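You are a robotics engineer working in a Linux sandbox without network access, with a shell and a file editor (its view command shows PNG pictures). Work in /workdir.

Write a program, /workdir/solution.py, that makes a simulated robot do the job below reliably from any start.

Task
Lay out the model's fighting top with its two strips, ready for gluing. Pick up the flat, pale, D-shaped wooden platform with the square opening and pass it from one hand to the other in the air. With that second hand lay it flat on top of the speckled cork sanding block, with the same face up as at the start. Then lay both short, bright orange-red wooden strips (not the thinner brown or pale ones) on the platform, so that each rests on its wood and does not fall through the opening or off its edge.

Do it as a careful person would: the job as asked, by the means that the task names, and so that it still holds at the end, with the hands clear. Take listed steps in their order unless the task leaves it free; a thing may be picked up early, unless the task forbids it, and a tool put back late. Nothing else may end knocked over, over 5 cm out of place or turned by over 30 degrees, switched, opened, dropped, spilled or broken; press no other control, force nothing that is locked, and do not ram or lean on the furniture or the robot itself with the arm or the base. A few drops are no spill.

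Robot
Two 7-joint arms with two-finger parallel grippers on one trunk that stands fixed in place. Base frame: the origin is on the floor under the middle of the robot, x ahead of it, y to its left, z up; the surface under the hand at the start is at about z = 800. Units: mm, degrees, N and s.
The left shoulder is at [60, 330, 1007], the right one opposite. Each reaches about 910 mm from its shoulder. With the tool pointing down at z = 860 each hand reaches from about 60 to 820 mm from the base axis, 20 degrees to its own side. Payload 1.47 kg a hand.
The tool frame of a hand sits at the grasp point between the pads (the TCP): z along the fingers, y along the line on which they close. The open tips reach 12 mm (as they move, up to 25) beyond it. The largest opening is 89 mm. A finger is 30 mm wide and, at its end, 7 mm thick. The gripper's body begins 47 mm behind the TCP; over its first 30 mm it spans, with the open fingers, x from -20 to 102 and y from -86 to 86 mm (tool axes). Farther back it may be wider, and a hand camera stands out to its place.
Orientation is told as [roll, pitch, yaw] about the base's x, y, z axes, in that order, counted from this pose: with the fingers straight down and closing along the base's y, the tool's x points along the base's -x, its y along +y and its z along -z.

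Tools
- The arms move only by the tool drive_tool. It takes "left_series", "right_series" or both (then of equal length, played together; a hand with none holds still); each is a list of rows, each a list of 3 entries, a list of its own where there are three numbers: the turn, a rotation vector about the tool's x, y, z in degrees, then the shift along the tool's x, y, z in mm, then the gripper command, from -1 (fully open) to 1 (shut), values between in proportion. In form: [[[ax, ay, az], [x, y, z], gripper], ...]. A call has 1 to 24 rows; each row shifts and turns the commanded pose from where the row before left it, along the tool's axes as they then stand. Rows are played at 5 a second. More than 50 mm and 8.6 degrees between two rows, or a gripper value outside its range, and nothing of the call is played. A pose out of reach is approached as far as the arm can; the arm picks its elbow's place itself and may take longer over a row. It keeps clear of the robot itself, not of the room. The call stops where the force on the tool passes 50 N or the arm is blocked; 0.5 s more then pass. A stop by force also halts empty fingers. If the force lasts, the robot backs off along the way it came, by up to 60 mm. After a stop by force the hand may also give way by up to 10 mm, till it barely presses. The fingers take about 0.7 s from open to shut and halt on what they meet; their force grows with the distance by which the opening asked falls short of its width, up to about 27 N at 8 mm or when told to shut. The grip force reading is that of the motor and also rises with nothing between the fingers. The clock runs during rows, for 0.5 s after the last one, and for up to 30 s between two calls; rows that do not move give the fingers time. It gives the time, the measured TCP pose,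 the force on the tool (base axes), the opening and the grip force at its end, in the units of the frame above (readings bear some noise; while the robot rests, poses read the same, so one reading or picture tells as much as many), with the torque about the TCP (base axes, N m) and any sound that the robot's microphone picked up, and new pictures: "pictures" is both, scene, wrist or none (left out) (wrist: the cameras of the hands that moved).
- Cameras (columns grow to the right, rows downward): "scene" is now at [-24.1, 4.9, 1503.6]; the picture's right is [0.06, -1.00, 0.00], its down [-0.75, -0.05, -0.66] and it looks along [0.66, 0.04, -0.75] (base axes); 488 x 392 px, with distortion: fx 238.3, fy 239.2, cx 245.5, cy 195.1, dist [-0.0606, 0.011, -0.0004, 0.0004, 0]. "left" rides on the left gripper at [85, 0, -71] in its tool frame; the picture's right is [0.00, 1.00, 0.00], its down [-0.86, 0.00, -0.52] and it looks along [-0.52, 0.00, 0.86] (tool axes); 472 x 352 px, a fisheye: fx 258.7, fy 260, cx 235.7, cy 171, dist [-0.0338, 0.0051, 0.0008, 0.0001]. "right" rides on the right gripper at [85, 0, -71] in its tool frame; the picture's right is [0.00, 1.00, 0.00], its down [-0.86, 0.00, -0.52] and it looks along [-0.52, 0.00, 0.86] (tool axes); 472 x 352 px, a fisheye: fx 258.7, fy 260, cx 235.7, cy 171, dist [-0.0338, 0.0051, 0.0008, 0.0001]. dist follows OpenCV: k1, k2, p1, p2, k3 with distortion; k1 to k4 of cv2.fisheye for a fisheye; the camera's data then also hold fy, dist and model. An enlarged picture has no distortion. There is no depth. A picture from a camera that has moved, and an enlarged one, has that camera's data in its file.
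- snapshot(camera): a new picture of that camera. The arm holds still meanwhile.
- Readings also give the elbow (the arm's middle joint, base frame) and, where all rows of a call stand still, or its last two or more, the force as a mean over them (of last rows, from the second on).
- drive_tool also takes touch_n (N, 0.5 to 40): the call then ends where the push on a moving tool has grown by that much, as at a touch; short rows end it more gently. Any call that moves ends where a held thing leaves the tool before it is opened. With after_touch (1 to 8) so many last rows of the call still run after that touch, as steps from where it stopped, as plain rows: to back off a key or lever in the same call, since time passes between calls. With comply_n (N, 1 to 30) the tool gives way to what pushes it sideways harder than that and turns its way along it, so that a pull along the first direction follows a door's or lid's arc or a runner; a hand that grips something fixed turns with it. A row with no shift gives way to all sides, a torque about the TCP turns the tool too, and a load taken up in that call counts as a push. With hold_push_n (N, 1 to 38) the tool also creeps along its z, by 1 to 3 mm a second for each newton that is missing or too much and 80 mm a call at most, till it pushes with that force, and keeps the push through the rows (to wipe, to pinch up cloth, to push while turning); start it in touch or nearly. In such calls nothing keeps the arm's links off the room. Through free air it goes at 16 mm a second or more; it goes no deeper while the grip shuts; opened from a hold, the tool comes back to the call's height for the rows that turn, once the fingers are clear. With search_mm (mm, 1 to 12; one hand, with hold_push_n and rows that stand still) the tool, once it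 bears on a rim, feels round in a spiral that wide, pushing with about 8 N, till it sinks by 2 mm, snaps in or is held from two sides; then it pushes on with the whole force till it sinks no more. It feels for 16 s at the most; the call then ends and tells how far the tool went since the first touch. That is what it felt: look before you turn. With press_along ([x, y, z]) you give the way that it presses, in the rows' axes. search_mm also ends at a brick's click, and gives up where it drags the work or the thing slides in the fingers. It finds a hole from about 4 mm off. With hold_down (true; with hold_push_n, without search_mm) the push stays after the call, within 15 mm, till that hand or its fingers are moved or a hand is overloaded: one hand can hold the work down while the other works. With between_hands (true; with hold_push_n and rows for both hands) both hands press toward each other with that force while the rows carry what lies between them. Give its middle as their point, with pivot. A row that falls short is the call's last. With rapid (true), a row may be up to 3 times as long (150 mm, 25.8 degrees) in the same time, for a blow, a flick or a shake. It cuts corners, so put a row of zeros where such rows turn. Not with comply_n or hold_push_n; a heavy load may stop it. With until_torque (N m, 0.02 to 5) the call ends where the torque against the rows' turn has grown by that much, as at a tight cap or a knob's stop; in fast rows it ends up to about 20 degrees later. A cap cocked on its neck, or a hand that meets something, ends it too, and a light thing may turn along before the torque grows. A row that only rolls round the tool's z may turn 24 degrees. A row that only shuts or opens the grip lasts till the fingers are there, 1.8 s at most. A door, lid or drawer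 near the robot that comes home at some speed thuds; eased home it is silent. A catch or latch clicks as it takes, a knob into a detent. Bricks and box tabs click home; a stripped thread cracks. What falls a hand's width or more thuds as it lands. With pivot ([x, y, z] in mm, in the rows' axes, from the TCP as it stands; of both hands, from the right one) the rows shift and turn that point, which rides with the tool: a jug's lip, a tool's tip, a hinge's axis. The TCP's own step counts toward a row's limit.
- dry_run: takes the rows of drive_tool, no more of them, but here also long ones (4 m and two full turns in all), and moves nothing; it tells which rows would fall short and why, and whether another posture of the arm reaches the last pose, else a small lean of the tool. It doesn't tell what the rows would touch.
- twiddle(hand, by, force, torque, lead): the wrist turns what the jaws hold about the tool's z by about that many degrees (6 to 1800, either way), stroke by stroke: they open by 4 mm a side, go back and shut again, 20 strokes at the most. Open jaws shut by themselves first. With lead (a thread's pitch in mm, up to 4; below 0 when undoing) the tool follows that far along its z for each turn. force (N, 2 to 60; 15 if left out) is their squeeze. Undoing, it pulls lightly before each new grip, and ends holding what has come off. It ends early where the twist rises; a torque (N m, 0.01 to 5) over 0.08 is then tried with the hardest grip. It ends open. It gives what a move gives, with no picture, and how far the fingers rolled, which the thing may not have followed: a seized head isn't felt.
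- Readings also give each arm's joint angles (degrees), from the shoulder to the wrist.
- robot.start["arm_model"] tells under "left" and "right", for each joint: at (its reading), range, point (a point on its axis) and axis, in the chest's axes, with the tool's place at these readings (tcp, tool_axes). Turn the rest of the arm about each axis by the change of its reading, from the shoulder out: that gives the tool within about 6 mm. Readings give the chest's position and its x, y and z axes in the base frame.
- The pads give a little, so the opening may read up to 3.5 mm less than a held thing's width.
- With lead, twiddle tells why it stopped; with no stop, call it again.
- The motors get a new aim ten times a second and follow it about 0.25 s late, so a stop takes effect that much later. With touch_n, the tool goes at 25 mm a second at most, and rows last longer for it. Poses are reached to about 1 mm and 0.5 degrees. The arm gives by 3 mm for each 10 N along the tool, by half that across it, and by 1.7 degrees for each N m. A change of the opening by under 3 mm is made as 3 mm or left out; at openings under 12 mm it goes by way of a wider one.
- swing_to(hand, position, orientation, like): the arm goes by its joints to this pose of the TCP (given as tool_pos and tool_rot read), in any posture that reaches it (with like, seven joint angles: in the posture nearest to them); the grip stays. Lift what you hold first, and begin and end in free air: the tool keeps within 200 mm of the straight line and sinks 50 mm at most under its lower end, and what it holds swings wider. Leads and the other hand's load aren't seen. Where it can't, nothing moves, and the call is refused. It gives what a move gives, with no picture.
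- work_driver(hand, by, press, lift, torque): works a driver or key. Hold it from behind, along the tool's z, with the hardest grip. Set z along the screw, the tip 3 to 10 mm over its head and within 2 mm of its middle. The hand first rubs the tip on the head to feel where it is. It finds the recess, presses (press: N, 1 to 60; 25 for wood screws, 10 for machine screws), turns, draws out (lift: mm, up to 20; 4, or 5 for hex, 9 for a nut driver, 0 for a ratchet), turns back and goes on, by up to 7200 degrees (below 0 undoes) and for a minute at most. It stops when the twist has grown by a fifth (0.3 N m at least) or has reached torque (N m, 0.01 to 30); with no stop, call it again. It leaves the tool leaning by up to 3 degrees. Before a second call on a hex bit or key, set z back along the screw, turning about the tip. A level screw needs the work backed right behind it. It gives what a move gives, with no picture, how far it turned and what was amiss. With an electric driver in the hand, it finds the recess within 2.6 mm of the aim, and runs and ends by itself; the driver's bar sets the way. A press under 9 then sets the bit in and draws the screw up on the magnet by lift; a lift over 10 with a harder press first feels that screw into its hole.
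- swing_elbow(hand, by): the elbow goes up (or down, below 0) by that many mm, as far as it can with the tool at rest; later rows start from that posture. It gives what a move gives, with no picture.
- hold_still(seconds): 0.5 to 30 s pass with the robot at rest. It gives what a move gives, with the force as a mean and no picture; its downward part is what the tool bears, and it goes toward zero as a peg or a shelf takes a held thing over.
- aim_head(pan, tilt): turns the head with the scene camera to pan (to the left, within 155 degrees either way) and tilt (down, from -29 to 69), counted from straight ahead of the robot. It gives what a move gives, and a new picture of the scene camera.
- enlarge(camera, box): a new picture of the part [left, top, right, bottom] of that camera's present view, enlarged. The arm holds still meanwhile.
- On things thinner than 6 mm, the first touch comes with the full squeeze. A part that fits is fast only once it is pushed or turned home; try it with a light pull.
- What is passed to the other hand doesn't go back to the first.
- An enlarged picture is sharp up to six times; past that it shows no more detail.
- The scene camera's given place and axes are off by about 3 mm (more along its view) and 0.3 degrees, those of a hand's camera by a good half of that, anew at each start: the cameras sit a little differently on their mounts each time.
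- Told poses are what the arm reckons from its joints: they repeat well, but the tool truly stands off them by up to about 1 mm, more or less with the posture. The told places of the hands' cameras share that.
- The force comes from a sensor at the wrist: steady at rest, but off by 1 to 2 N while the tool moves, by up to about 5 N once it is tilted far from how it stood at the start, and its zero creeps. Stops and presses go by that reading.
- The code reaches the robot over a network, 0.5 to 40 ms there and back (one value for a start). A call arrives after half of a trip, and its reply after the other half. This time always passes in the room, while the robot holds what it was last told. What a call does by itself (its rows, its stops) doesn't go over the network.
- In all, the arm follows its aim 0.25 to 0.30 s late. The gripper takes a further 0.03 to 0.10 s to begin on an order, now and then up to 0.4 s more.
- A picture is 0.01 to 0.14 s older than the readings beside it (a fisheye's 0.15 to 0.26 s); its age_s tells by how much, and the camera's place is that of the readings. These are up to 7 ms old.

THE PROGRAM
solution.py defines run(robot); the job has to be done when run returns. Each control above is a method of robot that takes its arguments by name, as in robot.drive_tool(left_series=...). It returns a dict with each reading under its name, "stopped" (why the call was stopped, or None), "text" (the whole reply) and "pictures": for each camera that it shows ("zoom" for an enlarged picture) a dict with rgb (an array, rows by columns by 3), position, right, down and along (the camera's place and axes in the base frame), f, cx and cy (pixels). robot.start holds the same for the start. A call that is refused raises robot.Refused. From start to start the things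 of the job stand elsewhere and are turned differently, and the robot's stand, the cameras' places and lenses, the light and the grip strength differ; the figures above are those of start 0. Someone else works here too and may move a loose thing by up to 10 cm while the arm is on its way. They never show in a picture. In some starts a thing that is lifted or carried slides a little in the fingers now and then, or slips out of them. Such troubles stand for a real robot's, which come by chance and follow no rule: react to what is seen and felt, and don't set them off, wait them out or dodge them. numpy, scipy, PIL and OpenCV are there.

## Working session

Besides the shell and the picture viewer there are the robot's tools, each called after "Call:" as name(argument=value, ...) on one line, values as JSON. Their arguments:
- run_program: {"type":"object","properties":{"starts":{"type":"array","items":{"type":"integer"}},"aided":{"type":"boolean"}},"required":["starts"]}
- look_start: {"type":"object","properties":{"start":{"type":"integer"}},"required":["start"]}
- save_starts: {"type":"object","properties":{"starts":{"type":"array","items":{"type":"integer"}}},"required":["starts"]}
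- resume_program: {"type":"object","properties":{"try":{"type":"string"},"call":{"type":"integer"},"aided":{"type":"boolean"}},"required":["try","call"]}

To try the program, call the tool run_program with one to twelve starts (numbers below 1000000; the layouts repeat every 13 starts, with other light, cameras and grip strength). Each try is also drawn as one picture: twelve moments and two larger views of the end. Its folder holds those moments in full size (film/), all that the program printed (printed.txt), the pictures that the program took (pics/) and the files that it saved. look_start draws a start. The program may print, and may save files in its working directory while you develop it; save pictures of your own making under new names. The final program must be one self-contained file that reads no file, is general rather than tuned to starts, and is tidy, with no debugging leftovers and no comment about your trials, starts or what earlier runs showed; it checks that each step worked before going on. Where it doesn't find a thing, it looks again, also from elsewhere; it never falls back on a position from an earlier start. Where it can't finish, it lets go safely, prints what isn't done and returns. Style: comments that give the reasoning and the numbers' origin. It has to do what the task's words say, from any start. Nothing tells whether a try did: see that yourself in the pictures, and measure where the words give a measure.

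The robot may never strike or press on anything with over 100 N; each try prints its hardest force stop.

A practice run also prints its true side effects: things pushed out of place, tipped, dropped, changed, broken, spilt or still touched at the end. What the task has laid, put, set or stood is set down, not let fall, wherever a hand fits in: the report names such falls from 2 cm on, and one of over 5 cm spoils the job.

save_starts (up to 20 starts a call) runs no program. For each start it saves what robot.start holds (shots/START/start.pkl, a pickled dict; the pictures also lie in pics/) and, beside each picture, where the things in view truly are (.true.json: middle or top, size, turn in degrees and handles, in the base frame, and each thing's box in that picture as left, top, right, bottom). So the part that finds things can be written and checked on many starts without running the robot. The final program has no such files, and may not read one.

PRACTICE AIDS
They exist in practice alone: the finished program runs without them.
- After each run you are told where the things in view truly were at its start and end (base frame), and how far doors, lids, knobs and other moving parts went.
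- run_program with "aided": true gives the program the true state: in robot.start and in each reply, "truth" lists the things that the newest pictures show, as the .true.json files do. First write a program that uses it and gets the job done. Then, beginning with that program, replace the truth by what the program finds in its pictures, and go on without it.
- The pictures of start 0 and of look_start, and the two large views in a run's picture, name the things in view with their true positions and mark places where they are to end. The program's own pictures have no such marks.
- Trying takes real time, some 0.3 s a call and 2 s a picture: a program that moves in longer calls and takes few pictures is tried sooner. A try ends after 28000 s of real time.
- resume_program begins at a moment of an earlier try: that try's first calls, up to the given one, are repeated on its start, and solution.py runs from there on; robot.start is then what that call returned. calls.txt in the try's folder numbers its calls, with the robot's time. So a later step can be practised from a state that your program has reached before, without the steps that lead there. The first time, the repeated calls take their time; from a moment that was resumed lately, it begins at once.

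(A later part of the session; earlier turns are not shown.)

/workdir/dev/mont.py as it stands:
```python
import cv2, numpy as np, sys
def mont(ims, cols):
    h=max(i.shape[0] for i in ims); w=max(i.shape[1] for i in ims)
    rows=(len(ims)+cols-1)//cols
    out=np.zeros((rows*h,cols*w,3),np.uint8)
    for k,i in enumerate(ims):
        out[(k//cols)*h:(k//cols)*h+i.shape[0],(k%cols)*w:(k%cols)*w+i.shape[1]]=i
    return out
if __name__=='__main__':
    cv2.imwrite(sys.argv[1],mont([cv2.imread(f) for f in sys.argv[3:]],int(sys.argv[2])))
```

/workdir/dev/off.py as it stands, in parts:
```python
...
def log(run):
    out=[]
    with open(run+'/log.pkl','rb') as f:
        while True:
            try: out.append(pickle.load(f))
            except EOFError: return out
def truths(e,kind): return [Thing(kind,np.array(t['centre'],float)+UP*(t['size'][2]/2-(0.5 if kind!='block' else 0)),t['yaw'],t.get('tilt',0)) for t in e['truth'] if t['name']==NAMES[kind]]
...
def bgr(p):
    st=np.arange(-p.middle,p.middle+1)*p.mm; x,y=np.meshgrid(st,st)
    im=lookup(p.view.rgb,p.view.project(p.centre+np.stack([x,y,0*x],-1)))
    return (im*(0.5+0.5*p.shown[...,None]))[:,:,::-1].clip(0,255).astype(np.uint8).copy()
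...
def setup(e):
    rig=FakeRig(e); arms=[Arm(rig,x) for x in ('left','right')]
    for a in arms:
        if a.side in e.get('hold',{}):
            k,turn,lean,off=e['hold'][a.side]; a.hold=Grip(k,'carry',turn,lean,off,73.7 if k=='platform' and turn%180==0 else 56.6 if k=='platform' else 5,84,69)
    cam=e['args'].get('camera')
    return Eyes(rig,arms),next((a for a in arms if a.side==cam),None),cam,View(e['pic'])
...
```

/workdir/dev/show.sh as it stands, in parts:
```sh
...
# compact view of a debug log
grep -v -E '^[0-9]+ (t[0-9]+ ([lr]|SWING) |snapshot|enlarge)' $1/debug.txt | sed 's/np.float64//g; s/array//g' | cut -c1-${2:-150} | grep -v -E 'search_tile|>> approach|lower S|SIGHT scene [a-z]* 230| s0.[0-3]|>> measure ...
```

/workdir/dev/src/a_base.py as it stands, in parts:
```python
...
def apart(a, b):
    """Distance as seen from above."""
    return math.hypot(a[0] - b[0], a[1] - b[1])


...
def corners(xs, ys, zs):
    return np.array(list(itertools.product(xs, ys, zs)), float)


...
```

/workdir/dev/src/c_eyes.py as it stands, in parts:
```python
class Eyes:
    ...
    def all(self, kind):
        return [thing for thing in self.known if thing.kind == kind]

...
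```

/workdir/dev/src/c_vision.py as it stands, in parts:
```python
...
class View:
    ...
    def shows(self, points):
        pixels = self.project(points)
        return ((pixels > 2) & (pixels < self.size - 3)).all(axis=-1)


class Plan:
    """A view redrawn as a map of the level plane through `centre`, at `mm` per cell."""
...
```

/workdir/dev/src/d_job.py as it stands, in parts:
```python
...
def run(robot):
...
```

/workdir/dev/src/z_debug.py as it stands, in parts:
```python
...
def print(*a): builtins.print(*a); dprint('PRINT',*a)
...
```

Call:
run_program(starts=[34,35,36,37,38,39,40,41], aided=true)

```text
start 34: the program ran to its end; ended at 206 s after 252 calls; force stops 0; side effects: none; picture: runs/021_start34/film.png
truly, at the start (base frame, mm): fighting top middle [781.0, 97.0, 805.0], turned -86.0 degrees; sanding block middle [445.0, -91.0, 815.0], turned -99.0 degrees; notched trestletree middle [485.0, 188.0, 802.0], turned 74.0 degrees
truly, at the end (base frame, mm): fighting top middle [447.0, -91.0, 832.0], turned -100.0 degrees; sanding block middle [445.0, -91.0, 815.0], turned -99.0 degrees; notched trestletree middle [470.0, -98.0, 835.0], turned -100.0 degrees; notched trestletree middle [468.0, 43.0, 802.0], turned 114.0 degrees
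truly, parts that move: drill switch turns from -12 (shut) to 12 (open) degrees: -12 at the start, -12 to -12 on the way, -12 at the end; drill chuck turns from 0 (shut) to 360 (open) degrees: 0 at the start, 0 to 0 on the way, 0 at the end; drill quill slides from 0 (shut) to 30 (open) mm: -0 at the start, -0 to -0 on the way, -0 at the end; drill feed lever turns from 0 (shut) to 60 (open) degrees: -0 at the start, -0 to -0 on the way, -0 at the end
INJECT drop in pass_platform row 3/10
Trying again: the platform left the left hand.
INJECT drop in lay_strip row 4/11
Trying again: the strip left the right hand.
Not done: laying 1 of the strips; the strip is nowhere to be seen.

start 35: the program ran to its end; ended at 297 s after 198 calls; force stops 0; side effects: none; picture: runs/021_start35/film.png
truly, at the start (base frame, mm): fighting top middle [483.0, 621.0, 805.0], turned -41.0 degrees; sanding block middle [374.0, 303.0, 815.0], turned 90.0 degrees; notched trestletree middle [786.0, 495.0, 805.0], turned -158.0 degrees; notched trestletree middle [123.0, 467.0, 802.0], turned 171.0 degrees; pin vice middle [375.0, 645.0, 810.0], turned 23.0 degrees; walnut batten middle [497.0, 551.0, 804.0], turned -84.0 degrees; glue tube cap middle [364.0, 677.0, 810.0], turned -96.0 degrees; glue tube middle [383.0, 675.0, 807.0], turned -96.0 degrees; nail file middle [447.0, 658.0, 805.0], turned 33.0 degrees; black bottle cap middle [434.0, 682.0, 807.0], turned -45.0 degrees; paper scrap middle [422.0, 703.0, 804.0], its own corners [[396.0, 693.0, 803.0], [432.0, 663.0, 803.0], [457.0, 723.0, 804.0], [421.0, 731.0, 806.0]], 100% lying open; marker cap middle [338.0, 730.0, 807.0], turned -159.0 degrees; steel rule middle [346.0, 729.0, 803.0], turned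 -164.0 degrees; lime strip middle [405.0, 734.0, 804.0], turned -164.0 degrees; empty zip bag middle [577.0, 549.0, 804.0], its own corners [[508.0, 587.0, 804.0], [565.0, 465.0, 804.0], [649.0, 505.0, 804.0], [591.0, 627.0, 804.0]], 100% lying open; narrow lime strip middle [430.0, 735.0, 804.0], turned -164.0 degrees
truly, at the end (base frame, mm): fighting top middle [373.0, 303.0, 832.0], turned -91.0 degrees; sanding block middle [374.0, 304.0, 815.0], turned 90.0 degrees; notched trestletree middle [395.0, 301.0, 835.0], turned 91.0 degrees; notched trestletree middle [348.0, 303.0, 835.0], turned 89.0 degrees; pencil middle [229.0, 937.0, 804.0], turned -41.0 degrees
truly, parts that move: drill switch turns from -12 (shut) to 12 (open) degrees: -12 at the start, -12 to -12 on the way, -12 at the end; drill quill slides from 0 (shut) to 30 (open) mm: -0 at the start, -0 to -0 on the way, -0 at the end; drill chuck turns from 0 (shut) to 360 (open) degrees: 0 at the start, 0 to 0 on the way, 0 at the end
INJECT drop in lay_platform row 1/7
Trying again: the platform left the right hand.
INJECT drop in lay_strip row 17/24
Trying again: the strip left the left hand.
Done: the platform lies on the block with both strips on it.

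start 36: the program ran to its end; ended at 88 s after 60 calls; force stops 0; side effects: none; picture: runs/021_start36/film.png
truly, at the start (base frame, mm): fighting top middle [781.0, 97.0, 805.0], turned -86.0 degrees; sanding block middle [451.0, 42.0, 815.0], turned -167.0 degrees; notched trestletree middle [705.0, -178.0, 805.0], turned -155.0 degrees; notched trestletree middle [471.0, 366.0, 802.0], turned 180.0 degrees; empty zip bag middle [796.0, -20.0, 804.0], its own corners [[774.0, 56.0, 804.0], [729.0, -71.0, 804.0], [816.0, -102.0, 804.0], [861.0, 24.0, 804.0]], 100% lying open; pin vice middle [721.0, 191.0, 810.0], turned -22.0 degrees
truly, at the end (base frame, mm): fighting top middle [514.0, 121.0, 802.0], turned -113.0 degrees; sanding block middle [451.0, 42.0, 815.0], turned -167.0 degrees; notched trestletree middle [705.0, -178.0, 805.0], turned -155.0 degrees; notched trestletree middle [471.0, 366.0, 802.0], turned 180.0 degrees; walnut batten middle [741.0, 37.0, 804.0], turned -129.0 degrees; pin vice middle [721.0, 191.0, 810.0], turned -22.0 degrees; glue tube cap middle [736.0, 221.0, 810.0], turned -141.0 degrees; glue tube middle [748.0, 206.0, 807.0], turned -141.0 degrees; empty zip bag middle [796.0, -20.0, 804.0], its own corners [[774.0, 56.0, 804.0], [729.0, -71.0, 804.0], [816.0, -102.0, 804.0], [861.0, 24.0, 804.0]], 100% lying open; nail file middle [782.0, 149.0, 805.0], turned -12.0 degrees; black bottle cap middle [789.0, 175.0, 807.0], turned -90.0 degrees; paper scrap middle [795.0, 198.0, 804.0], its own corners [[770.0, 210.0, 803.0], [774.0, 163.0, 803.0], [834.0, 188.0, 804.0], [815.0, 219.0, 806.0]], 100% lying open; marker cap middle [755.0, 276.0, 807.0], turned 156.0 degrees; steel rule middle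 [761.0, 270.0, 803.0], turned 151.0 degrees; lime strip middle [806.0, 232.0, 804.0], turned 151.0 degrees
INJECT drop in lay_platform row 6/17
Trying again: the platform left the right hand.
Trying again: the right hand didn't arrive (out of reach).
Trying again: the right hand didn't arrive (out of reach).
Trying again: the right hand didn't arrive (out of reach).
Trying again: the right hand didn't arrive (out of reach).
Trying again: the right hand didn't arrive (out of reach).
Trying again: the right hand didn't arrive (out of reach).
Trying again: the right hand didn't arrive (out of reach).
Trying again: the right hand didn't arrive (out of reach).
Not done: laying the platform and the strips; repeated tries didn't help.
While clearing the hands: the right hand didn't arrive (out of reach).
While clearing the hands: the right hand didn't arrive (out of reach).
While clearing the hands: the right hand didn't arrive (out of reach).

start 37: the program ran to its end; ended at 514 s after 291 calls; force stops 0; side effects: fighting top was dropped, not set down; picture: runs/021_start37/film.png
truly, at the start (base frame, mm): fighting top middle [731.0, 147.0, 805.0], turned -86.0 degrees; sanding block middle [453.0, 105.0, 815.0], turned -26.0 degrees; notched trestletree middle [743.0, -107.0, 805.0], turned -173.0 degrees; notched trestletree middle [442.0, 9.0, 802.0], turned -49.0 degrees; pin vice middle [671.0, 241.0, 810.0], turned -22.0 degrees; glue tube cap middle [686.0, 271.0, 810.0], turned -141.0 degrees; cotton rag middle [690.0, -348.0, 801.0], its own corners [[614.0, -294.0, 801.0], [615.0, -296.0, 803.0], [765.0, -298.0, 802.0], [764.0, -297.0, 801.0]], 52% lying open; glue tube middle [698.0, 256.0, 807.0], turned -141.0 degrees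; marker cap middle [705.0, 326.0, 807.0], turned 156.0 degrees; steel rule middle [711.0, 320.0, 803.0], turned 151.0 degrees; walnut batten middle [691.0, 87.0, 804.0], turned -129.0 degrees; empty zip bag middle [746.0, 30.0, 804.0], its own corners [[724.0, 106.0, 804.0], [679.0, -21.0, 804.0], [766.0, -52.0, 804.0], [811.0, 74.0, 804.0]], 100% lying open; nail file middle [732.0, 199.0, 805.0], turned -12.0 degrees; black bottle cap middle [739.0, 225.0, 807.0], turned -90.0 degrees; paper scrap middle [745.0, 248.0, 804.0], its own corners [[720.0, 260.0, 803.0], [724.0, 213.0, 803.0], [784.0, 238.0, 804.0], [765.0, 269.0, 806.0]], 100% lying open
truly, at the end (base frame, mm): fighting top middle [609.0, 198.0, 805.0], turned -84.0 degrees; sanding block middle [453.0, 105.0, 815.0], turned -26.0 degrees; notched trestletree middle [743.0, -107.0, 805.0], turned -173.0 degrees; notched trestletree middle [442.0, 9.0, 802.0], turned -49.0 degrees; fore yard middle [635.0, -640.0, 804.0], turned -89.0 degrees
truly, parts that move: vice knob turns from 0 (shut) to 2160 (open) degrees: 0 at the start, 0 to 0 on the way, 0 at the end; sanding disc turns from 0 (shut) to 360 (open) degrees: 0 at the start, 0 to 0 on the way, 0 at the end; vice jaw slides from 0 (shut) to 18 (open) mm: 0 at the start, 0 to 0 on the way, 0 at the end
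INJECT drop in pass_platform row 4/10
Trying again: the platform left the left hand.
Trying again: the left hand missed the platform.
Trying again: the left hand missed the platform.
Trying again: the left hand missed the platform.
Trying again: the left hand missed the platform.
Trying again: the left hand missed the platform.
Trying again: the left hand missed the platform.
Trying again: the left hand missed the platform.
Trying again: the left hand missed the platform.
Not done: passing the platform, laying it and laying the strips; repeated tries didn't help.

start 38: the program ran to its end; ended at 432 s after 291 calls; force stops 0; side effects: none; picture: runs/021_start38/film.png
truly, at the start (base frame, mm): fighting top middle [389.0, 573.0, 805.0], turned -135.0 degrees; sanding block middle [374.0, 408.0, 815.0], turned -120.0 degrees; notched trestletree middle [716.0, 500.0, 805.0], turned -105.0 degrees; notched trestletree middle [246.0, 368.0, 802.0], turned -34.0 degrees; walnut batten middle [462.0, 586.0, 804.0], turned -84.0 degrees; empty zip bag middle [541.0, 585.0, 804.0], its own corners [[473.0, 622.0, 804.0], [530.0, 500.0, 804.0], [614.0, 540.0, 804.0], [556.0, 662.0, 804.0]], 100% lying open; nail file middle [412.0, 693.0, 805.0], turned 33.0 degrees; pin vice middle [340.0, 680.0, 810.0], turned 23.0 degrees; black bottle cap middle [399.0, 717.0, 807.0], turned -45.0 degrees; glue tube middle [348.0, 710.0, 807.0], turned -96.0 degrees; glue tube cap middle [329.0, 712.0, 810.0], turned -96.0 degrees; cutting mat middle [555.0, 697.0, 801.0], turned -45.0 degrees; paper scrap middle [387.0, 738.0, 804.0], its own corners [[361.0, 729.0, 803.0], [397.0, 698.0, 803.0], [422.0, 758.0, 804.0], [386.0, 766.0, 806.0]], 100%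 lying open; crosstree middle [521.0, 746.0, 804.0], turned -5.0 degrees; narrow lime strip middle [395.0, 770.0, 804.0], turned -164.0 degrees; lime strip middle [370.0, 769.0, 804.0], turned -164.0 degrees
truly, at the end (base frame, mm): fighting top middle [373.0, 405.0, 832.0], turned 61.0 degrees; sanding block middle [374.0, 408.0, 815.0], turned -120.0 degrees; notched trestletree middle [393.0, 395.0, 835.0], turned -120.0 degrees; notched trestletree middle [353.0, 418.0, 835.0], turned -120.0 degrees; pin vice middle [340.0, 680.0, 810.0], turned 23.0 degrees
truly, parts that move: drill switch turns from -12 (shut) to 12 (open) degrees: -12 at the start, -12 to -12 on the way, -12 at the end; drill chuck turns from 0 (shut) to 360 (open) degrees: 0 at the start, 0 to 0 on the way, 0 at the end; drill quill slides from 0 (shut) to 30 (open) mm: -0 at the start, -0 to -0 on the way, -0 at the end; drill feed lever turns from 0 (shut) to 60 (open) degrees: -0 at the start, -0 to -0 on the way, -0 at the end; serving bobbin slides from 0 (shut) to 130 (open) mm: 0 at the start, 0 to 0 on the way, 0 at the end
INJECT drop in pass_platform row 16/24
Trying again: the platform left the left hand.
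Trying again: the left hand didn't arrive (out of reach).
Trying again: the left hand missed the platform.
INJECT drop in lay_strip row 6/13
Trying again: the strip left the left hand.
Done: the platform lies on the block with both strips on it.

start 39: the program ran to its end; ended at 327 s after 182 calls; force stops 0; side effects: none; picture: runs/021_start39/film.png
truly, at the start (base frame, mm): fighting top middle [822.0, 140.0, 805.0], turned 86.0 degrees; sanding block middle [507.0, 55.0, 815.0], turned 39.0 degrees; notched trestletree middle [732.0, -151.0, 805.0], turned -131.0 degrees; notched trestletree middle [413.0, 328.0, 802.0], turned 162.0 degrees; pin vice middle [721.0, 241.0, 810.0], turned -22.0 degrees
truly, at the end (base frame, mm): fighting top middle [515.0, 126.0, 820.0], turned -145.0 degrees; sanding block middle [507.0, 55.0, 815.0], turned 38.0 degrees; notched trestletree middle [732.0, -151.0, 805.0], turned -131.0 degrees; notched trestletree middle [413.0, 328.0, 802.0], turned 162.0 degrees
truly, parts that move: drill switch turns from -12 (shut) to 12 (open) degrees: -12 at the start, -12 to -12 on the way, -12 at the end
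INJECT drop in lay_platform row 6/13
Trying again: the platform left the right hand.
Not done: laying the platform and the strips; the platform is nowhere to be seen.

start 40: the program ran to its end; ended at 91 s after 56 calls; force stops 0; side effects: fighting top was dropped, not set down; picture: runs/021_start40/film.png
truly, at the start (base frame, mm): fighting top middle [731.0, 97.0, 805.0], turned -86.0 degrees; sanding block middle [432.0, 45.0, 815.0], turned 147.0 degrees; notched trestletree middle [782.0, -160.0, 805.0], turned 97.0 degrees; notched trestletree middle [550.0, -52.0, 802.0], turned -150.0 degrees; pin vice middle [671.0, 191.0, 810.0], turned -22.0 degrees; glue tube middle [698.0, 206.0, 807.0], turned -141.0 degrees; marker cap middle [705.0, 276.0, 807.0], turned 156.0 degrees; steel rule middle [711.0, 270.0, 803.0], turned 151.0 degrees
truly, at the end (base frame, mm): fighting top middle [510.0, 98.0, 802.0], turned -102.0 degrees; sanding block middle [432.0, 45.0, 815.0], turned 147.0 degrees; notched trestletree middle [782.0, -160.0, 805.0], turned 97.0 degrees; notched trestletree middle [550.0, -52.0, 802.0], turned -150.0 degrees; pin vice middle [671.0, 191.0, 810.0], turned -22.0 degrees; walnut batten middle [691.0, 37.0, 804.0], turned -129.0 degrees; wood chip middle [702.0, 132.0, 804.0], turned -57.0 degrees; glue tube cap middle [686.0, 221.0, 810.0], turned -141.0 degrees; glue tube middle [698.0, 206.0, 807.0], turned -141.0 degrees; nail file middle [732.0, 149.0, 805.0], turned -12.0 degrees; black bottle cap middle [739.0, 175.0, 807.0], turned -90.0 degrees; marker cap middle [705.0, 276.0, 807.0], turned 156.0 degrees; empty zip bag middle [746.0, -20.0, 804.0], its own corners [[724.0, 56.0, 804.0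], [679.0, -71.0, 804.0], [766.0, -102.0, 804.0], [811.0, 24.0, 804.0]], 100% lying open; steel rule middle [711.0, 270.0, 803.0], turned 151.0 degrees; paper scrap middle [745.0, 198.0, 804.0], its own corners [[720.0, 210.0, 803.0], [724.0, 163.0, 803.0], [784.0, 188.0, 804.0], [765.0, 219.0, 806.0]], 100% lying open; lime strip middle [756.0, 232.0, 804.0], turned 151.0 degrees
truly, parts that move: sanding disc turns from 0 (shut) to 360 (open) degrees: 0 at the start, 0 to 0 on the way, 0 at the end
INJECT drop in lay_platform row 7/23
Trying again: the platform left the right hand.
Trying again: the right hand didn't arrive (out of reach).
Trying again: the right hand didn't arrive (out of reach).
Trying again: the right hand didn't arrive (out of reach).
Trying again: the right hand didn't arrive (out of reach).
Trying again: the right hand didn't arrive (out of reach).
Trying again: the right hand didn't arrive (out of reach).
Trying again: the right hand didn't arrive (out of reach).
Trying again: the right hand didn't arrive (out of reach).
Not done: laying the platform and the strips; repeated tries didn't help.
While clearing the hands: the right hand didn't arrive (out of reach).
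While clearing the hands: the right hand didn't arrive (out of reach).
While clearing the hands: the right hand didn't arrive (out of reach).

start 41: the program ran to its end; ended at 288 s after 189 calls; force stops 0; side effects: none; picture: runs/021_start41/film.png
truly, at the start (base frame, mm): fighting top middle [831.0, 97.0, 805.0], turned -86.0 degrees; sanding block middle [570.0, -103.0, 815.0], turned -10.0 degrees; notched trestletree middle [745.0, -197.0, 805.0], turned -6.0 degrees; notched trestletree middle [491.0, 46.0, 802.0], turned -115.0 degrees; pin vice middle [771.0, 191.0, 810.0], turned -22.0 degrees
truly, at the end (base frame, mm): fighting top middle [570.0, -103.0, 832.0], turned 170.0 degrees; sanding block middle [570.0, -103.0, 815.0], turned -10.0 degrees; notched trestletree middle [574.0, -80.0, 835.0], turned -9.0 degrees; notched trestletree middle [563.0, -126.0, 835.0], turned 170.0 degrees
truly, parts that move: drill switch turns from -12 (shut) to 12 (open) degrees: -12 at the start, -12 to -12 on the way, -12 at the end; drill chuck turns from 0 (shut) to 360 (open) degrees: 0 at the start, 0 to 0 on the way, 0 at the end; drill quill slides from 0 (shut) to 30 (open) mm: -0 at the start, -0 to -0 on the way, -0 at the end; drill feed lever turns from 0 (shut) to 60 (open) degrees: -0 at the start, -0 to -0 on the way, -0 at the end
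INJECT drop in lay_platform row 6/18
Trying again: the platform left the right hand.
INJECT drop in lay_strip row 0/9
Trying again: the strip left the right hand.
Done: the platform lies on the block with both strips on it.
```

```bash
cd /workdir; for s in 36 40; do grep -A14 "INJECT" runs/021_start$s/debug.txt | cut -c1-170; echo; done; echo == 37; grep -A200 INJECT runs/021_start37/debug.txt | grep -v -E 'snapshot|enlarge|search_tile|>> lower|>> approach|size_up|blob' | sed 's/np.float64//g; s/array//g' | cut -c1-150 | head -50; echo == 34; grep -A400 "INJECT drop in lay_strip" runs/021_start34/debug.txt | grep -E 'blob|SIGHT|INJECT|PRINT|DRY|t[0-9]+ ' | cut -c1-150 | head -40
```

```text
PRINT INJECT drop in lay_platform row 6/17
49 t79 r 17 p [417.   33.  885.1] r [   1.   60. -166.] q [133  56 -74 125 162  -4 -91] ez 1155 w 69.2 F [-0.2  0.3  0.4] 
PRINT Trying again: the platform left the right hand.
>> back_off
50 t80 r 6 p [416.9  33.1 885.1] r [   1.   60. -166.] q [133  56 -74 125 162  -4 -92] ez 1156 w 69.2 F [-0.2  0.2  0.5] 
PRINT Trying again: the right hand didn't arrive (out of reach).
>> back_off
51 t81 r 6 p [416.9  33.1 885.1] r [   1.   60. -166.] q [133  56 -74 125 162  -4 -92] ez 1156 w 69.2 F [0.  0.2 0.3] 
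PRINT Trying again: the right hand didn't arrive (out of reach).
>> back_off
52 t82 r 6 p [416.9  33.  885.1] r [   1.   60. -166.] q [133  56 -74 125 162  -4 -92] ez 1156 w 69.2 F [-0.3  0.3  0.3] 
PRINT Trying again: the right hand didn't arrive (out of reach).
>> back_off
53 t82 r 6 p [416.9  33.1 885. ] r [   1.   60. -166.] q [133  56 -74 125 162  -4 -92] ez 1156 w 69.2 F [0.  0.2 0.2] 
PRINT Trying again: the right hand didn't arrive (out of reach).

PRINT INJECT drop in lay_platform row 7/23
45 t82 r 23 p [404.1  65.8 885. ] r [ -0.  60. 147.] q [ 91  65 -38  64 154 -72 -67] ez 1089 w 69.1 F [ 0.  -0.7  0.2] 
PRINT Trying again: the platform left the right hand.
>> back_off
46 t84 r 6 p [383.6  79.9 899.3] r [  0.  60. 148.] q [ 91  66 -37  60 154 -76 -68] ez 1088 w 69.1 F [ 0.  -0.2  0.3] 
PRINT Trying again: the right hand didn't arrive (out of reach).
>> back_off
47 t84 r 6 p [383.7  79.7 899. ] r [  0.  60. 148.] q [ 91  66 -37  60 154 -76 -68] ez 1088 w 69.1 F [-0.1 -0.7  0.2] 
PRINT Trying again: the right hand didn't arrive (out of reach).
>> back_off
48 t85 r 6 p [383.7  79.7 899.1] r [  0.  60. 148.] q [ 91  66 -37  60 154 -76 -68] ez 1088 w 69.1 F [-0.1 -0.7  0.3] 
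PRINT Trying again: the right hand didn't arrive (out of reach).
>> back_off
49 t86 r 6 p [383.7  79.7 899.1] r [  0.  60. 148.] q [ 91  66 -37  60 154 -76 -68] ez 1088 w 69.1 F [ 0.  -0.7  0.3] 
PRINT Trying again: the right hand didn't arrive (out of reach).

== 37
PRINT INJECT drop in pass_platform row 4/10
32 t52 l 10 p [526.1 212.9 895. ] r [  0.  58. 105.] q [  97  -38  -97  137   38   31 -113] ez 1231 w 68.3 F [ 1.4  1.7 -0.1] 
PRINT Trying again: the platform left the left hand.
>> back_off
33 t54 l 7 p [513.4 261.1 926.3] r [  0.  58. 105.] q [  83  -34  -91  136   36   42 -112] ez 1249 w 68.3 F [ 1.   1.5 -0.2] 
34 t56 l 6 p [453.5 270.8 990.4] r [  0.  58. 105.] q [  53  -37  -64  144   32   50 -103] ez 1254 w 88.3 F [ 1.3  1.5 -0.4] 
35 t59 SWING left p [  60.4  730.2 1090.5] q [-78 -31  -9 131  -6  59   5] ez 1284 None
>> pass_platform
>> search 
   SIGHT scene platform 230 [620.4 197.6 804.5] 275.5 s0.62 err [ 8.4 -1.4 -2. ] -1.5 tilt 5
   SIGHT scene platform 80 [624.4 197.9 804.5] 277.4 s0.57 err [12.4 -1.1 -2. ] 0.4 tilt 5
   SIGHT scene platform 80 [677.5 184.7 804.5] 170.4 s0.28 err [ 65.5 -14.3  -2. ] -106.6 tilt 5
55 t98 SWING left p [ 367.3  585.6 1090. ] q [-27 -32  -9 132  -7  59   6] ez 1282 None
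   SIGHT left platform 230 [612.8 197.9 804.5] 270.8 s0.73 err [ 0.8 -1.1 -2. ] -6.2 tilt 5
   SIGHT left platform 80 [611.9 199.4 804.5] 271.7 s0.60 err [-0.1  0.4 -2. ] -5.3 tilt 5
   SIGHT left platform 80 [672.4 237.  804.5] 349.4 s0.39 err [60.4 38.  -2. ] 72.4 tilt 5
>> reach_for ('platform', ([611.9, 199.4, 804.5]), (271.7)) 
59 t104 SWING left p [  61.9  730.3 1089.4] q [-78 -31  -8 131  -6  59   5] ez 1284 None
61 t109 l 24 p [511.3 561.8 992. ] r [  -0.   34. -154.] q [-48 -13  21 139  14  18 -12] ez 1302 w 88.3 F [-0.2  0.  -1.1] 
62 t115 l 24 p [577.8 329.6 928.5] r [ 0. 58. 92.] q [ -23   25    1  102   52   84 -131] ez 1250 w 88.3 F [1.3 1.7 0.2] 
63 t117 l 6 p [610.9 212.7 878.7] r [ 0. 58. 92.] q [ -14   30    7  104   59   69 -130] ez 1234 w 88.3 F [1.1 1.6 0. ] 
<< approach ('left', ('pass', 0, 58))
>> measure left ('platform', ([611.9, 199.4, 804.5]), (271.7))
   SIGHT left platform 80 [613.5 199.5 804.5] 276.8 s0.81 err [ 1.5  0.5 -2. ] -0.2 tilt 5
   SIGHT left platform 80 [634.6 201.3 804.5] 274.9 s0.28 err [22.6  2.3 -2. ] -2.1 tilt 5
66 t120 l 5 p [612.  213.8 853.2] r [ 0. 58. 97.] q [ -13   30    8  108   64   63 -132] ez 1231 w 83.5 F [1.2 1.5 0.1] 
67 t122 l 8 p [612.  214.3 828.4] r [ 0. 58. 97.] q [ -14   33    8  107   64   62 -134] ez 1220 w 83.5 F [1.2 1.4 0.3] 
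68 t123 l 11 p [612.2 213.1 826.3] r [-0. 58. 97.] q [ -13   34    8  107   64   62 -135] ez 1221 w 83.5 F [1.1 1.7 0.5] TOUCH
69 t124 l 2 p [612.2 213.1 826.3] r [ 0. 58. 97.] q [ -13   34    8  107   64   62 -135] ez 1221 w 83.5 F [1.1 1.7 0.4] 
70 t125 l 9 p [612.2 213.2 826.2] r [-0. 58. 96.] q [ -13   34    8  107   64   62 -135] ez 1221 w 83.5 F [1.3 1.4 0.9] TOUCH
71 t126 l 2 p [612.2 213.2 826.3] r [-0. 58. 97.] q [ -13   34    8  107   64   62 -135] ez 1221 w 83.5 F [1.2 1.2 1.1] 
<< lower 4.501433079118669
72 t127 l 3 p [611.7 214.3 828.6] r [ 0. 58. 97.] q [ -14   33    8  107   64   62 -134] ez 1222 w 83.5 F [1.2 1.6 0. ] 
>> take left ('pass', 0, 58) ('platform', ([613.5, 199.5, 804.5]), (276.8))
73 t128 l 1 p [611.9 214.4 828.9] r [-0. 58. 97.] q [ -14   33    8  107   64   62 -134] ez 1222 w 68.8 F [1.5 1.6 0.6] 
74 t129 l 1 p [611.4 214.2 828.5] r [-0. 58. 97.] q [ -14   33    8  107   64   62 -135] ez 1222 w 83.5 F [0.9 1.4 0. ] 
PRINT Trying again: the left hand missed the platform.
>> back_off
75 t131 l 6 p [606.  264.4 860.2] r [-0. 58. 97.] q [ -18   30    6  107   60   68 -133] ez 1234 w 83.5 F [0.8 1.8 0.3] 
76 t133 l 6 p [546.2 270.9 990. ] r [ 0. 58. 97.] q [ -20    8    4  116   57   78 -124] ez 1289 w 88.8 F [0.8 1.6 0. ] 
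77 t136 SWING left p [  61.1  730.2 1089.4] q [-78 -31  -8 132  -6  59   5] ez 1283 None
>> pass_platform
>> reach_for ('platform', ([613.5, 199.5, 804.5]), (276.8)) 
79 t141 l 24 p [511.4 561.1 993.3] r [   0.   34. -155.] q [-46 -13  20 140  16  18 -14] ez 1304 w 88.8 F [-0.3 -0.2 -0.8] 
80 t147 l 24 p [589.1 290.  916.6] r [ 0. 58. 97.] q [ -18   22    1  108   58   75 -130] ez 1256 w 88.8 F [1.1 1.6 0.2] 
81 t148 l 5 p [612.2 213.5 878.4] r [ 0. 58. 97.] q [ -12   27    6  108   64   65 -130] ez 1242 w 88.8 F [0.9 1.6 0.2] 
<< approach ('left', ('pass', 0, 58))
>> measure left ('platform', ([613.5, 199.5, 804.5]), (276.8))
   SIGHT left platform 80 [612.6 199.5 804.5] 276.9 s0.80 err [ 0.6  0.5 -2. ] -0.1 tilt 5
   SIGHT left platform 80 [633.7 201.4 804.5] 275.7 s0.29 err [21.7  2.4 -2. ] -1.3 tilt 5
== 34
PRINT INJECT drop in lay_strip row 4/11
97 t139 r 11 p [469.5 -91.3 901.2] r [  -0.   15. -100.] q [-67  -8  92 130  29  44 -74] ez 1297 w 0.0 F [-0.4 -0.3  0.3] 
PRINT Trying again: the strip left the right hand.
98 t141 r 7 p [ 466.6 -106.1  959.4] r [   0.   15. -100.] q [-47 -16  66 126  34  57 -79] ez 1294 w 0.0 F [-0.2 -0.3  0.1] 
99 t143 r 5 p [ 414.  -134.9  989.8] r [   0.   15. -100.] q [-36 -32  50 133  41  69 -86] ez 1272 w 88.7 F [ 0.2 -0.5  0.2] 
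100 t145 SWING right p [ 225.6 -694.4 1090.1] q [-78 -31  10 131   7  59  -6] ez 1283 None
102 t150 r 22 p [ 775.1 -225.2  884.3] r [   0.   30. -168.] q [-26  46  44  87 -50  32  26] ez 1180 w 88.7 F [-0.4 -0.7 -0.2] 
      blob [ 776.1 -225.2  804.5] 53.3 x 5.3 red 0.79 blue -0.43
   SIGHT right strip 65 [ 776.1 -225.2  804.5] -167.8 s1.00 err [ 2.1  1.8 -2. ] 0.2 tilt 0
105 t152 r 5 p [ 775.9 -225.4  860.1] r [  -0.   30. -168.] q [-25  48  42  88 -52  28  26] ez 1172 w 19.5 F [-0.2 -0.6 -0.3] 
106 t154 r 7 p [ 775.5 -225.8  837.1] r [  -0.   30. -168.] q [-24  50  40  88 -53  27  27] ez 1162 w 19.5 F [-0.4 -0.7  0.1] 
107 t156 r 11 p [ 775.8 -225.4  831.8] r [   0.   30. -168.] q [-23  50  38  88 -54  26  28] ez 1160 w 19.5 F [-0.2 -0.8  0.6] TOUCH
108 t157 r 2 p [ 775.8 -225.3  831.8] r [   0.   30. -168.] q [-23  50  38  88 -54  26  28] ez 1160 w 19.5 F [-0.3 -0.6  0.2] 
109 t158 r 3 p [ 775.9 -225.5  831.8] r [  -0.   30. -168.] q [-24  51  39  88 -53  26  27] ez 1160 w 19.5 F [-0.2 -0.6  0.1] 
110 t159 r 1 p [ 775.9 -225.5  831.8] r [  -0.   30. -168.] q [-24  51  39  88 -53  26  27] ez 1160 w 5.3 F [-0.4 -0.9 -0.1] 
111 t160 r 5 p [ 775.4 -225.   886.9] r [   0.   30. -167.] q [-25  46  43  88 -48  31  23] ez 1181 w 5.3 F [-0.3 -0.7 -0.4] 
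113 t163 r 13 p [468.4 -95.6 902.7] r [   0.   30. -100.] q [-69  49  93 137 -42  35 -29] ez 1198 w 5.3 F [ 0.  -0.9  0.3] 
   SIGHT right platform 80 [446.3 -89.2 833. ] 260.0 s0.83 err [-0.7  1.8 -0.5] 0.0 tilt 0
   SIGHT right platform 80 [377.7 -51.1 833. ] 0.0 s0.44 err [-69.3  39.9  -0.5] 100.0 tilt 0
116 t166 r 4 p [469.1 -95.6 886.7] r [   0.   30. -100.] q [-68  49  90 137 -43  33 -29] ez 1198 w 5.3 F [-0.1 -0.8  0.3] 
117 t168 r 6 p [469.5 -95.1 871.2] r [  -0.   30. -100.] q [-66  49  86 138 -44  31 -29] ez 1195 w 5.3 F [ 0.1 -0.8  0.3] 
118 t170 r 16 p [469.5 -95.3 862.1] r [   0.   30. -100.] q [-65  48  84 138 -45  29 -29] ez 1197 w 5.3 F [-0.3 -0.8  1.4] TOUCH
119 t171 r 2 p [469.5 -95.1 862.1] r [   0.   30. -100.] q [-65  48  84 138 -45  29 -29] ez 1197 w 5.3 F [-0.4 -0.8  0.8] 
   SIGHT right platform 80 [446.4 -88.9 833. ] 260.1 s0.83 err [-0.6  2.1  0.5] 0.1 tilt 0
   SIGHT right platform 80 [383.2 -47.2 833. ] 0.1 s0.39 err [-63.8  43.8   0.5] 100.1 tilt 0
122 t174 r 3 p [469.8 -95.  863. ] r [   0.   30. -100.] q [-65  48  85 138 -45  29 -29] ez 1197 w 5.3 F [-0.3 -0.8  0.6] 
123 t175 r 1 p [469.6 -95.  862.9] r [   0.   30. -100.] q [-65  48  85 138 -45  29 -29] ez 1195 w 14.9 F [-0.4 -1.1  0.7] 
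124 t176 r 5 p [468.8 -95.5 918.4] r [   0.   30. -100.] q [-71  49  96 136 -40  38 -30] ez 1201 w 14.9 F [-0.3 -0.8  0.5] 
125 t178 r 1 p [468.9 -95.5 918.3] r [   0.   30. -100.] q [-71  49  96 136 -40  38 -30] ez 1201 w 88.7 F [ 0.  -0.8  0.2] 
   SIGHT right platform 80 [446.6 -88.6 833. ] 259.9 s0.84 err [-0.4  2.4 -0.5] -0.1 tilt 0
   SIGHT right platform 80 [ 439.  -127.5  833. ] 78.7 s0.27 err [ -8.  -36.5  -0.5] 178.7 tilt 0
      blob [469.3 -94.5 836. ] 53.4 x 5.3 red 0.81 blue -0.47
   SIGHT right strip 65 [469.3 -94.5 836. ] 79.8 s1.00 err [-0.7  3.5 -0.5] -0.2 tilt 0
128 t181 r 6 p [ 417.4 -125.5  989.5] r [   0.   30. -100.] q [-87  56 116 141 -35  51 -28] ez 1188 w 88.7 F [-0.2 -1.   0.5] 
129 t185 SWING right p [ 225.5 -694.2 1090.6] q [-78 -31   9 131   7  59  -6] ez 1283 None
      blob [ 493.8 -101.6  804.5] 55.6 x 5.3 red 0.69 blue -0.36
   SIGHT scene strip 230 [ 493.8 -101.6  804.5] 78.8 s1.00 err [ 23.8  -3.6 -32. ] -1.2 tilt 0
      blob [ 494.  -101.3  804.5] 54.8 x 5.2 red 0.65 blue -0.36
   SIGHT scene strip 230 [ 494.  -101.3  804.5] 78.7 s1.00 err [ 24.   -3.3 -32. ] -1.3 tilt 0
      blob [ 493.8 -101.4  804.5] 54.9 x 5.3 red 0.69 blue -0.36
```

```bash
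cd /workdir && grep -A600 "^129 t185" runs/021_start34/debug.txt | grep -E 'blob|SIGHT|SWING|aim_head|snapshot' | cut -c1-120 | uniq | head -50; cat > /tmp/a.py <<'E'
from off import *
ims=[]
def pick(run,kind,after,cams,maxn,near):
    k=0
    for e in log(run):
        if e['n']<after or e['name']!='enlarge' or e['args']['camera'] not in cams: continue
        eyes,arm,cam,v=setup(e)
        for T in truths(e,kind):
            if apart(T.point,near)<20 and v.shows(T.point+corners((-40,40),(-40,40),(0,))).all():
                p=Plan(v,T.point,70,0.5); im=bgr(p); cv2.putText(im,f"{run[9:]} {e['n']} {cam} tilt{T.score}",(2,14),0,.45,(0,0,255)); ims.append(im); k+=1
        if k>=maxn: break
pick('runs/021_start34','strip',129,('scene',),2,(468,43)); pick('runs/021_start34','strip',129,('left','right'),2,(468,43))
pick('runs/021_start37','platform',36,('scene',),1,(609,198)); pick('runs/021_start37','platform',63,('left',),1,(609,198))
pick('runs/021_start39','platform',50,('scene',),2,(515,126)); pick('runs/021_start39','platform',50,('left','right'),4,(515,126))
cv2.imwrite('/tmp/m.png',mont(ims,6))
E
PYTHONPATH=dev:$PYTHONPATH python3 /tmp/a.py
```

```text
129 t185 SWING right p [ 225.5 -694.2 1090.6] q [-78 -31   9 131   7  59  -6] ez 1283 None
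130 snapshot {'camera': 'scene'}
      blob [ 493.8 -101.6  804.5] 55.6 x 5.3 red 0.69 blue -0.36
   SIGHT scene strip 230 [ 493.8 -101.6  804.5] 78.8 s1.00 err [ 23.8  -3.6 -32. ] -1.2 tilt 0
      blob [ 494.  -101.3  804.5] 54.8 x 5.2 red 0.65 blue -0.36
   SIGHT scene strip 230 [ 494.  -101.3  804.5] 78.7 s1.00 err [ 24.   -3.3 -32. ] -1.3 tilt 0
      blob [ 493.8 -101.4  804.5] 54.9 x 5.3 red 0.69 blue -0.36
   SIGHT scene strip 230 [ 493.8 -101.4  804.5] 78.9 s1.00 err [ 23.8  -3.4 -32. ] -1.1 tilt 0
      blob [826.8 500.  804.5] 135.2 x 12.7 red 1.07 blue -0.23
      blob [ 494.  -101.6  804.5] 53.4 x 5.4 red 0.65 blue -0.35
   SIGHT scene strip 230 [ 494.  -101.6  804.5] 78.9 s1.00 err [ 24.   -3.6 -32. ] -1.1 tilt 0
      blob [826.6 499.1 804.5] 135.7 x 12.4 red 1.08 blue -0.23
      blob [ 917.2 -742.8  804.5] 91.5 x 13.1 red 1.11 blue -0.34
      blob [824.8 525.6 804.5] 84.0 x 12.7 red 1.06 blue -0.22
      blob [ 918.9 -729.5  804.5] 63.1 x 13.7 red 1.13 blue -0.32
      blob [ 914.7 -760.2  804.5] 59.8 x 12.3 red 1.11 blue -0.33
150 t188 SWING left p [ 424.1  496.2 1089.8] q [-36 -31   9 132   7  59  -5] ez 1282 None
151 snapshot {'camera': 'left'}
      blob [ 469.  -141.5  804.5] 57.0 x 3.5 red 0.58 blue -0.37
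   SIGHT left strip 230 [ 469.  -141.5  804.5] 79.6 s1.00 err [ -1.  -43.5 -32. ] -0.4 tilt 0
      blob [818.9 492.1 804.5] 127.9 x 9.9 red 0.98 blue -0.28
      blob [ 468.3 -143.8  804.5] 55.6 x 3.9 red 0.60 blue -0.38
   SIGHT left strip 230 [ 468.3 -143.8  804.5] 79.8 s1.00 err [ -1.7 -45.8 -32. ] -0.2 tilt 0
162 t191 SWING left p [ 444.8  222.8 1089.9] q [ 25 -31  -7 132  -6  59   5] ez 1283 None
163 snapshot {'camera': 'left'}
      blob [ 466.1 -119.2  804.5] 57.5 x 4.8 red 0.67 blue -0.39
   SIGHT left strip 230 [ 466.1 -119.2  804.5] 79.7 s1.00 err [ -3.9 -21.2 -32. ] -0.3 tilt 0
      blob [ 466.4 -118.6  804.5] 57.6 x 4.9 red 0.67 blue -0.39
   SIGHT left strip 230 [ 466.4 -118.6  804.5] 79.6 s1.00 err [ -3.6 -20.6 -32. ] -0.4 tilt 0
      blob [ 466.5 -119.1  804.5] 56.7 x 4.4 red 0.63 blue -0.38
   SIGHT left strip 230 [ 466.5 -119.1  804.5] 79.5 s1.00 err [ -3.5 -21.1 -32. ] -0.5 tilt 0
      blob [820.1 494.9 804.5] 134.5 x 10.3 red 1.06 blue -0.31
      blob [ 466.3 -119.2  804.5] 58.1 x 5.0 red 0.69 blue -0.39
   SIGHT left strip 230 [ 466.3 -119.2  804.5] 79.7 s1.00 err [ -3.7 -21.2 -32. ] -0.3 tilt 0
      blob [818.  522.7 804.5] 78.8 x 10.3 red 1.07 blue -0.31
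174 t194 SWING left p [ 166.6  715.8 1090.5] q [-62 -31  -9 131  -6  59   5] ez 1284 None
175 snapshot {'camera': 'left'}
      blob [816.2 489.6 804.5] 119.3 x 13.6 red 1.02 blue -0.19
      blob [815.  509.6 804.5] 100.9 x 13.8 red 0.97 blue -0.23
184 t196 SWING right p [ 445.9 -438.1 1090. ] q [-29 -31  10 131   7  59  -6] ez 1283 None
185 snapshot {'camera': 'right'}
      blob [472.  -71.7 804.5] 64.4 x 6.2 red 0.71 blue -0.40
      blob [472.3 -71.4 804.5] 63.9 x 5.1 red 0.64 blue -0.40
      blob [472.2 -71.7 804.5] 66.1 x 6.3 red 0.68 blue -0.40
      blob [470.2 -82.6 804.5] 40.0 x 5.8 red 0.71 blue -0.40
      blob [ 918.9 -732.8  804.5] 120.3 x 12.1 red 1.17 blue -0.34
196 t198 SWING right p [ 423.6 -165.3 1090.6] q [ 12 -31   9 132   6  59  -5] ez 1283 None
197 snapshot {'camera': 'right'}
      blob [472.2 -91.4 804.5] 58.6 x 5.4 red 0.70 blue -0.38
   SIGHT right strip 230 [472.2 -91.4 804.5] 79.7 s1.00 err [  2.2   6.6 -32. ] -0.3 tilt 0
```

View /tmp/m.png

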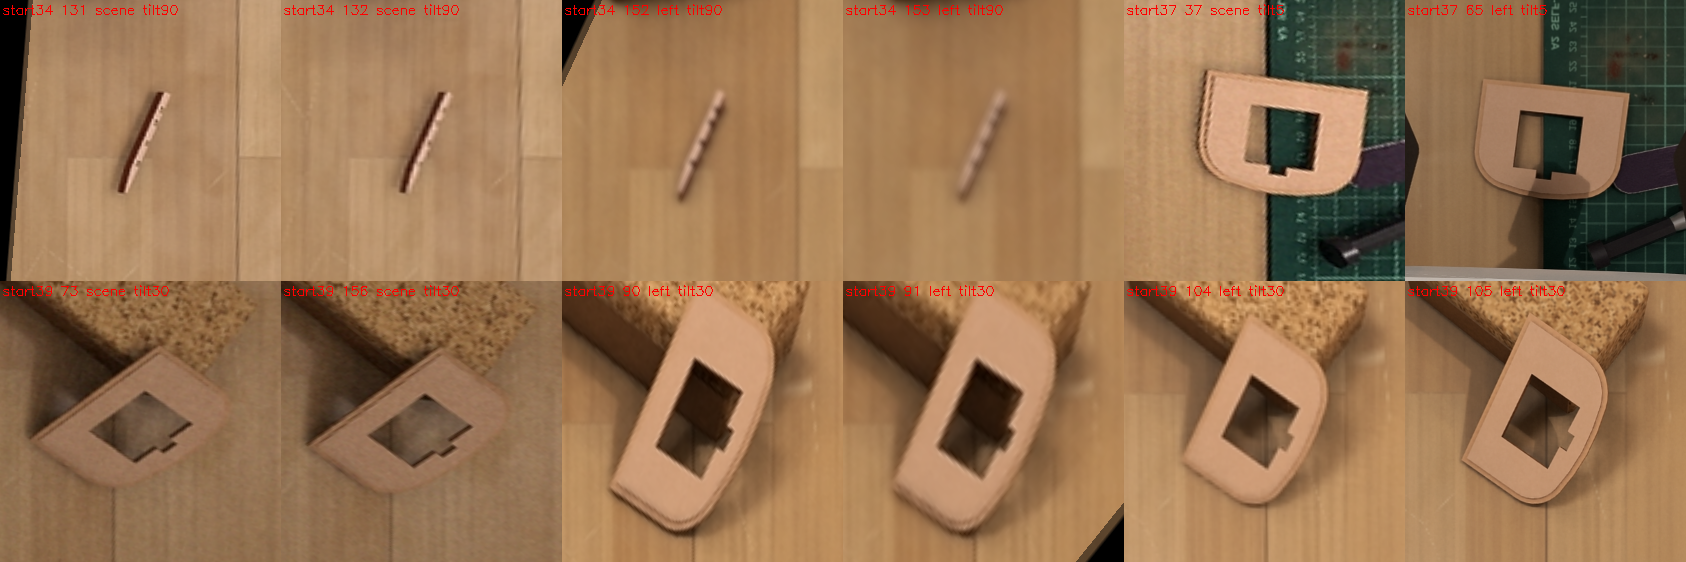

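```bash
cd /workdir && cat > /tmp/a.py <<'E'
from off import *
ims=[]
def pick(run,kind,after,cams,maxn,near,step=1):
    k=0; eyesseen=[]
    for e in log(run):
        if e['n']<after or e['name']!='enlarge' or e['args']['camera'] not in cams: continue
        eyes,arm,cam,v=setup(e)
        if any(np.linalg.norm(v.eye-x)<20 for x in eyesseen): continue
        for T in truths(e,kind):
            if (near is None or apart(T.point,near)<20) and v.shows(T.point+corners((-30,30),(-30,30),(0,))).all():
                p=Plan(v,T.point,40,0.3); im=bgr(p); cv2.putText(im,f"{run[9:]} {e['n']} {cam} t{T.score} {(v.eye-T.point).astype(int)}",(2,14),0,.36,(0,0,255)); ims.append(im); k+=1; eyesseen.append(v.eye)
        if k>=maxn: break
pick('runs/021_start34','strip',129,('scene','left','right'),8,(468,43))
pick('runs/021_start34','strip',60,('left','right'),4,None)
cv2.imwrite('/tmp/m.png',mont(ims,6))
for r in('35','38','41'):
    print(r,sorted({(tuple(T.point.round()),T.score) for e in log('runs/021_start'+r) for T in truths(e,'strip') if T.score>20}))
E
PYTHONPATH=dev:$PYTHONPATH python3 /tmp/a.py | sed 's/np.float64//g'
```

```text
35 []
38 []
41 []
```

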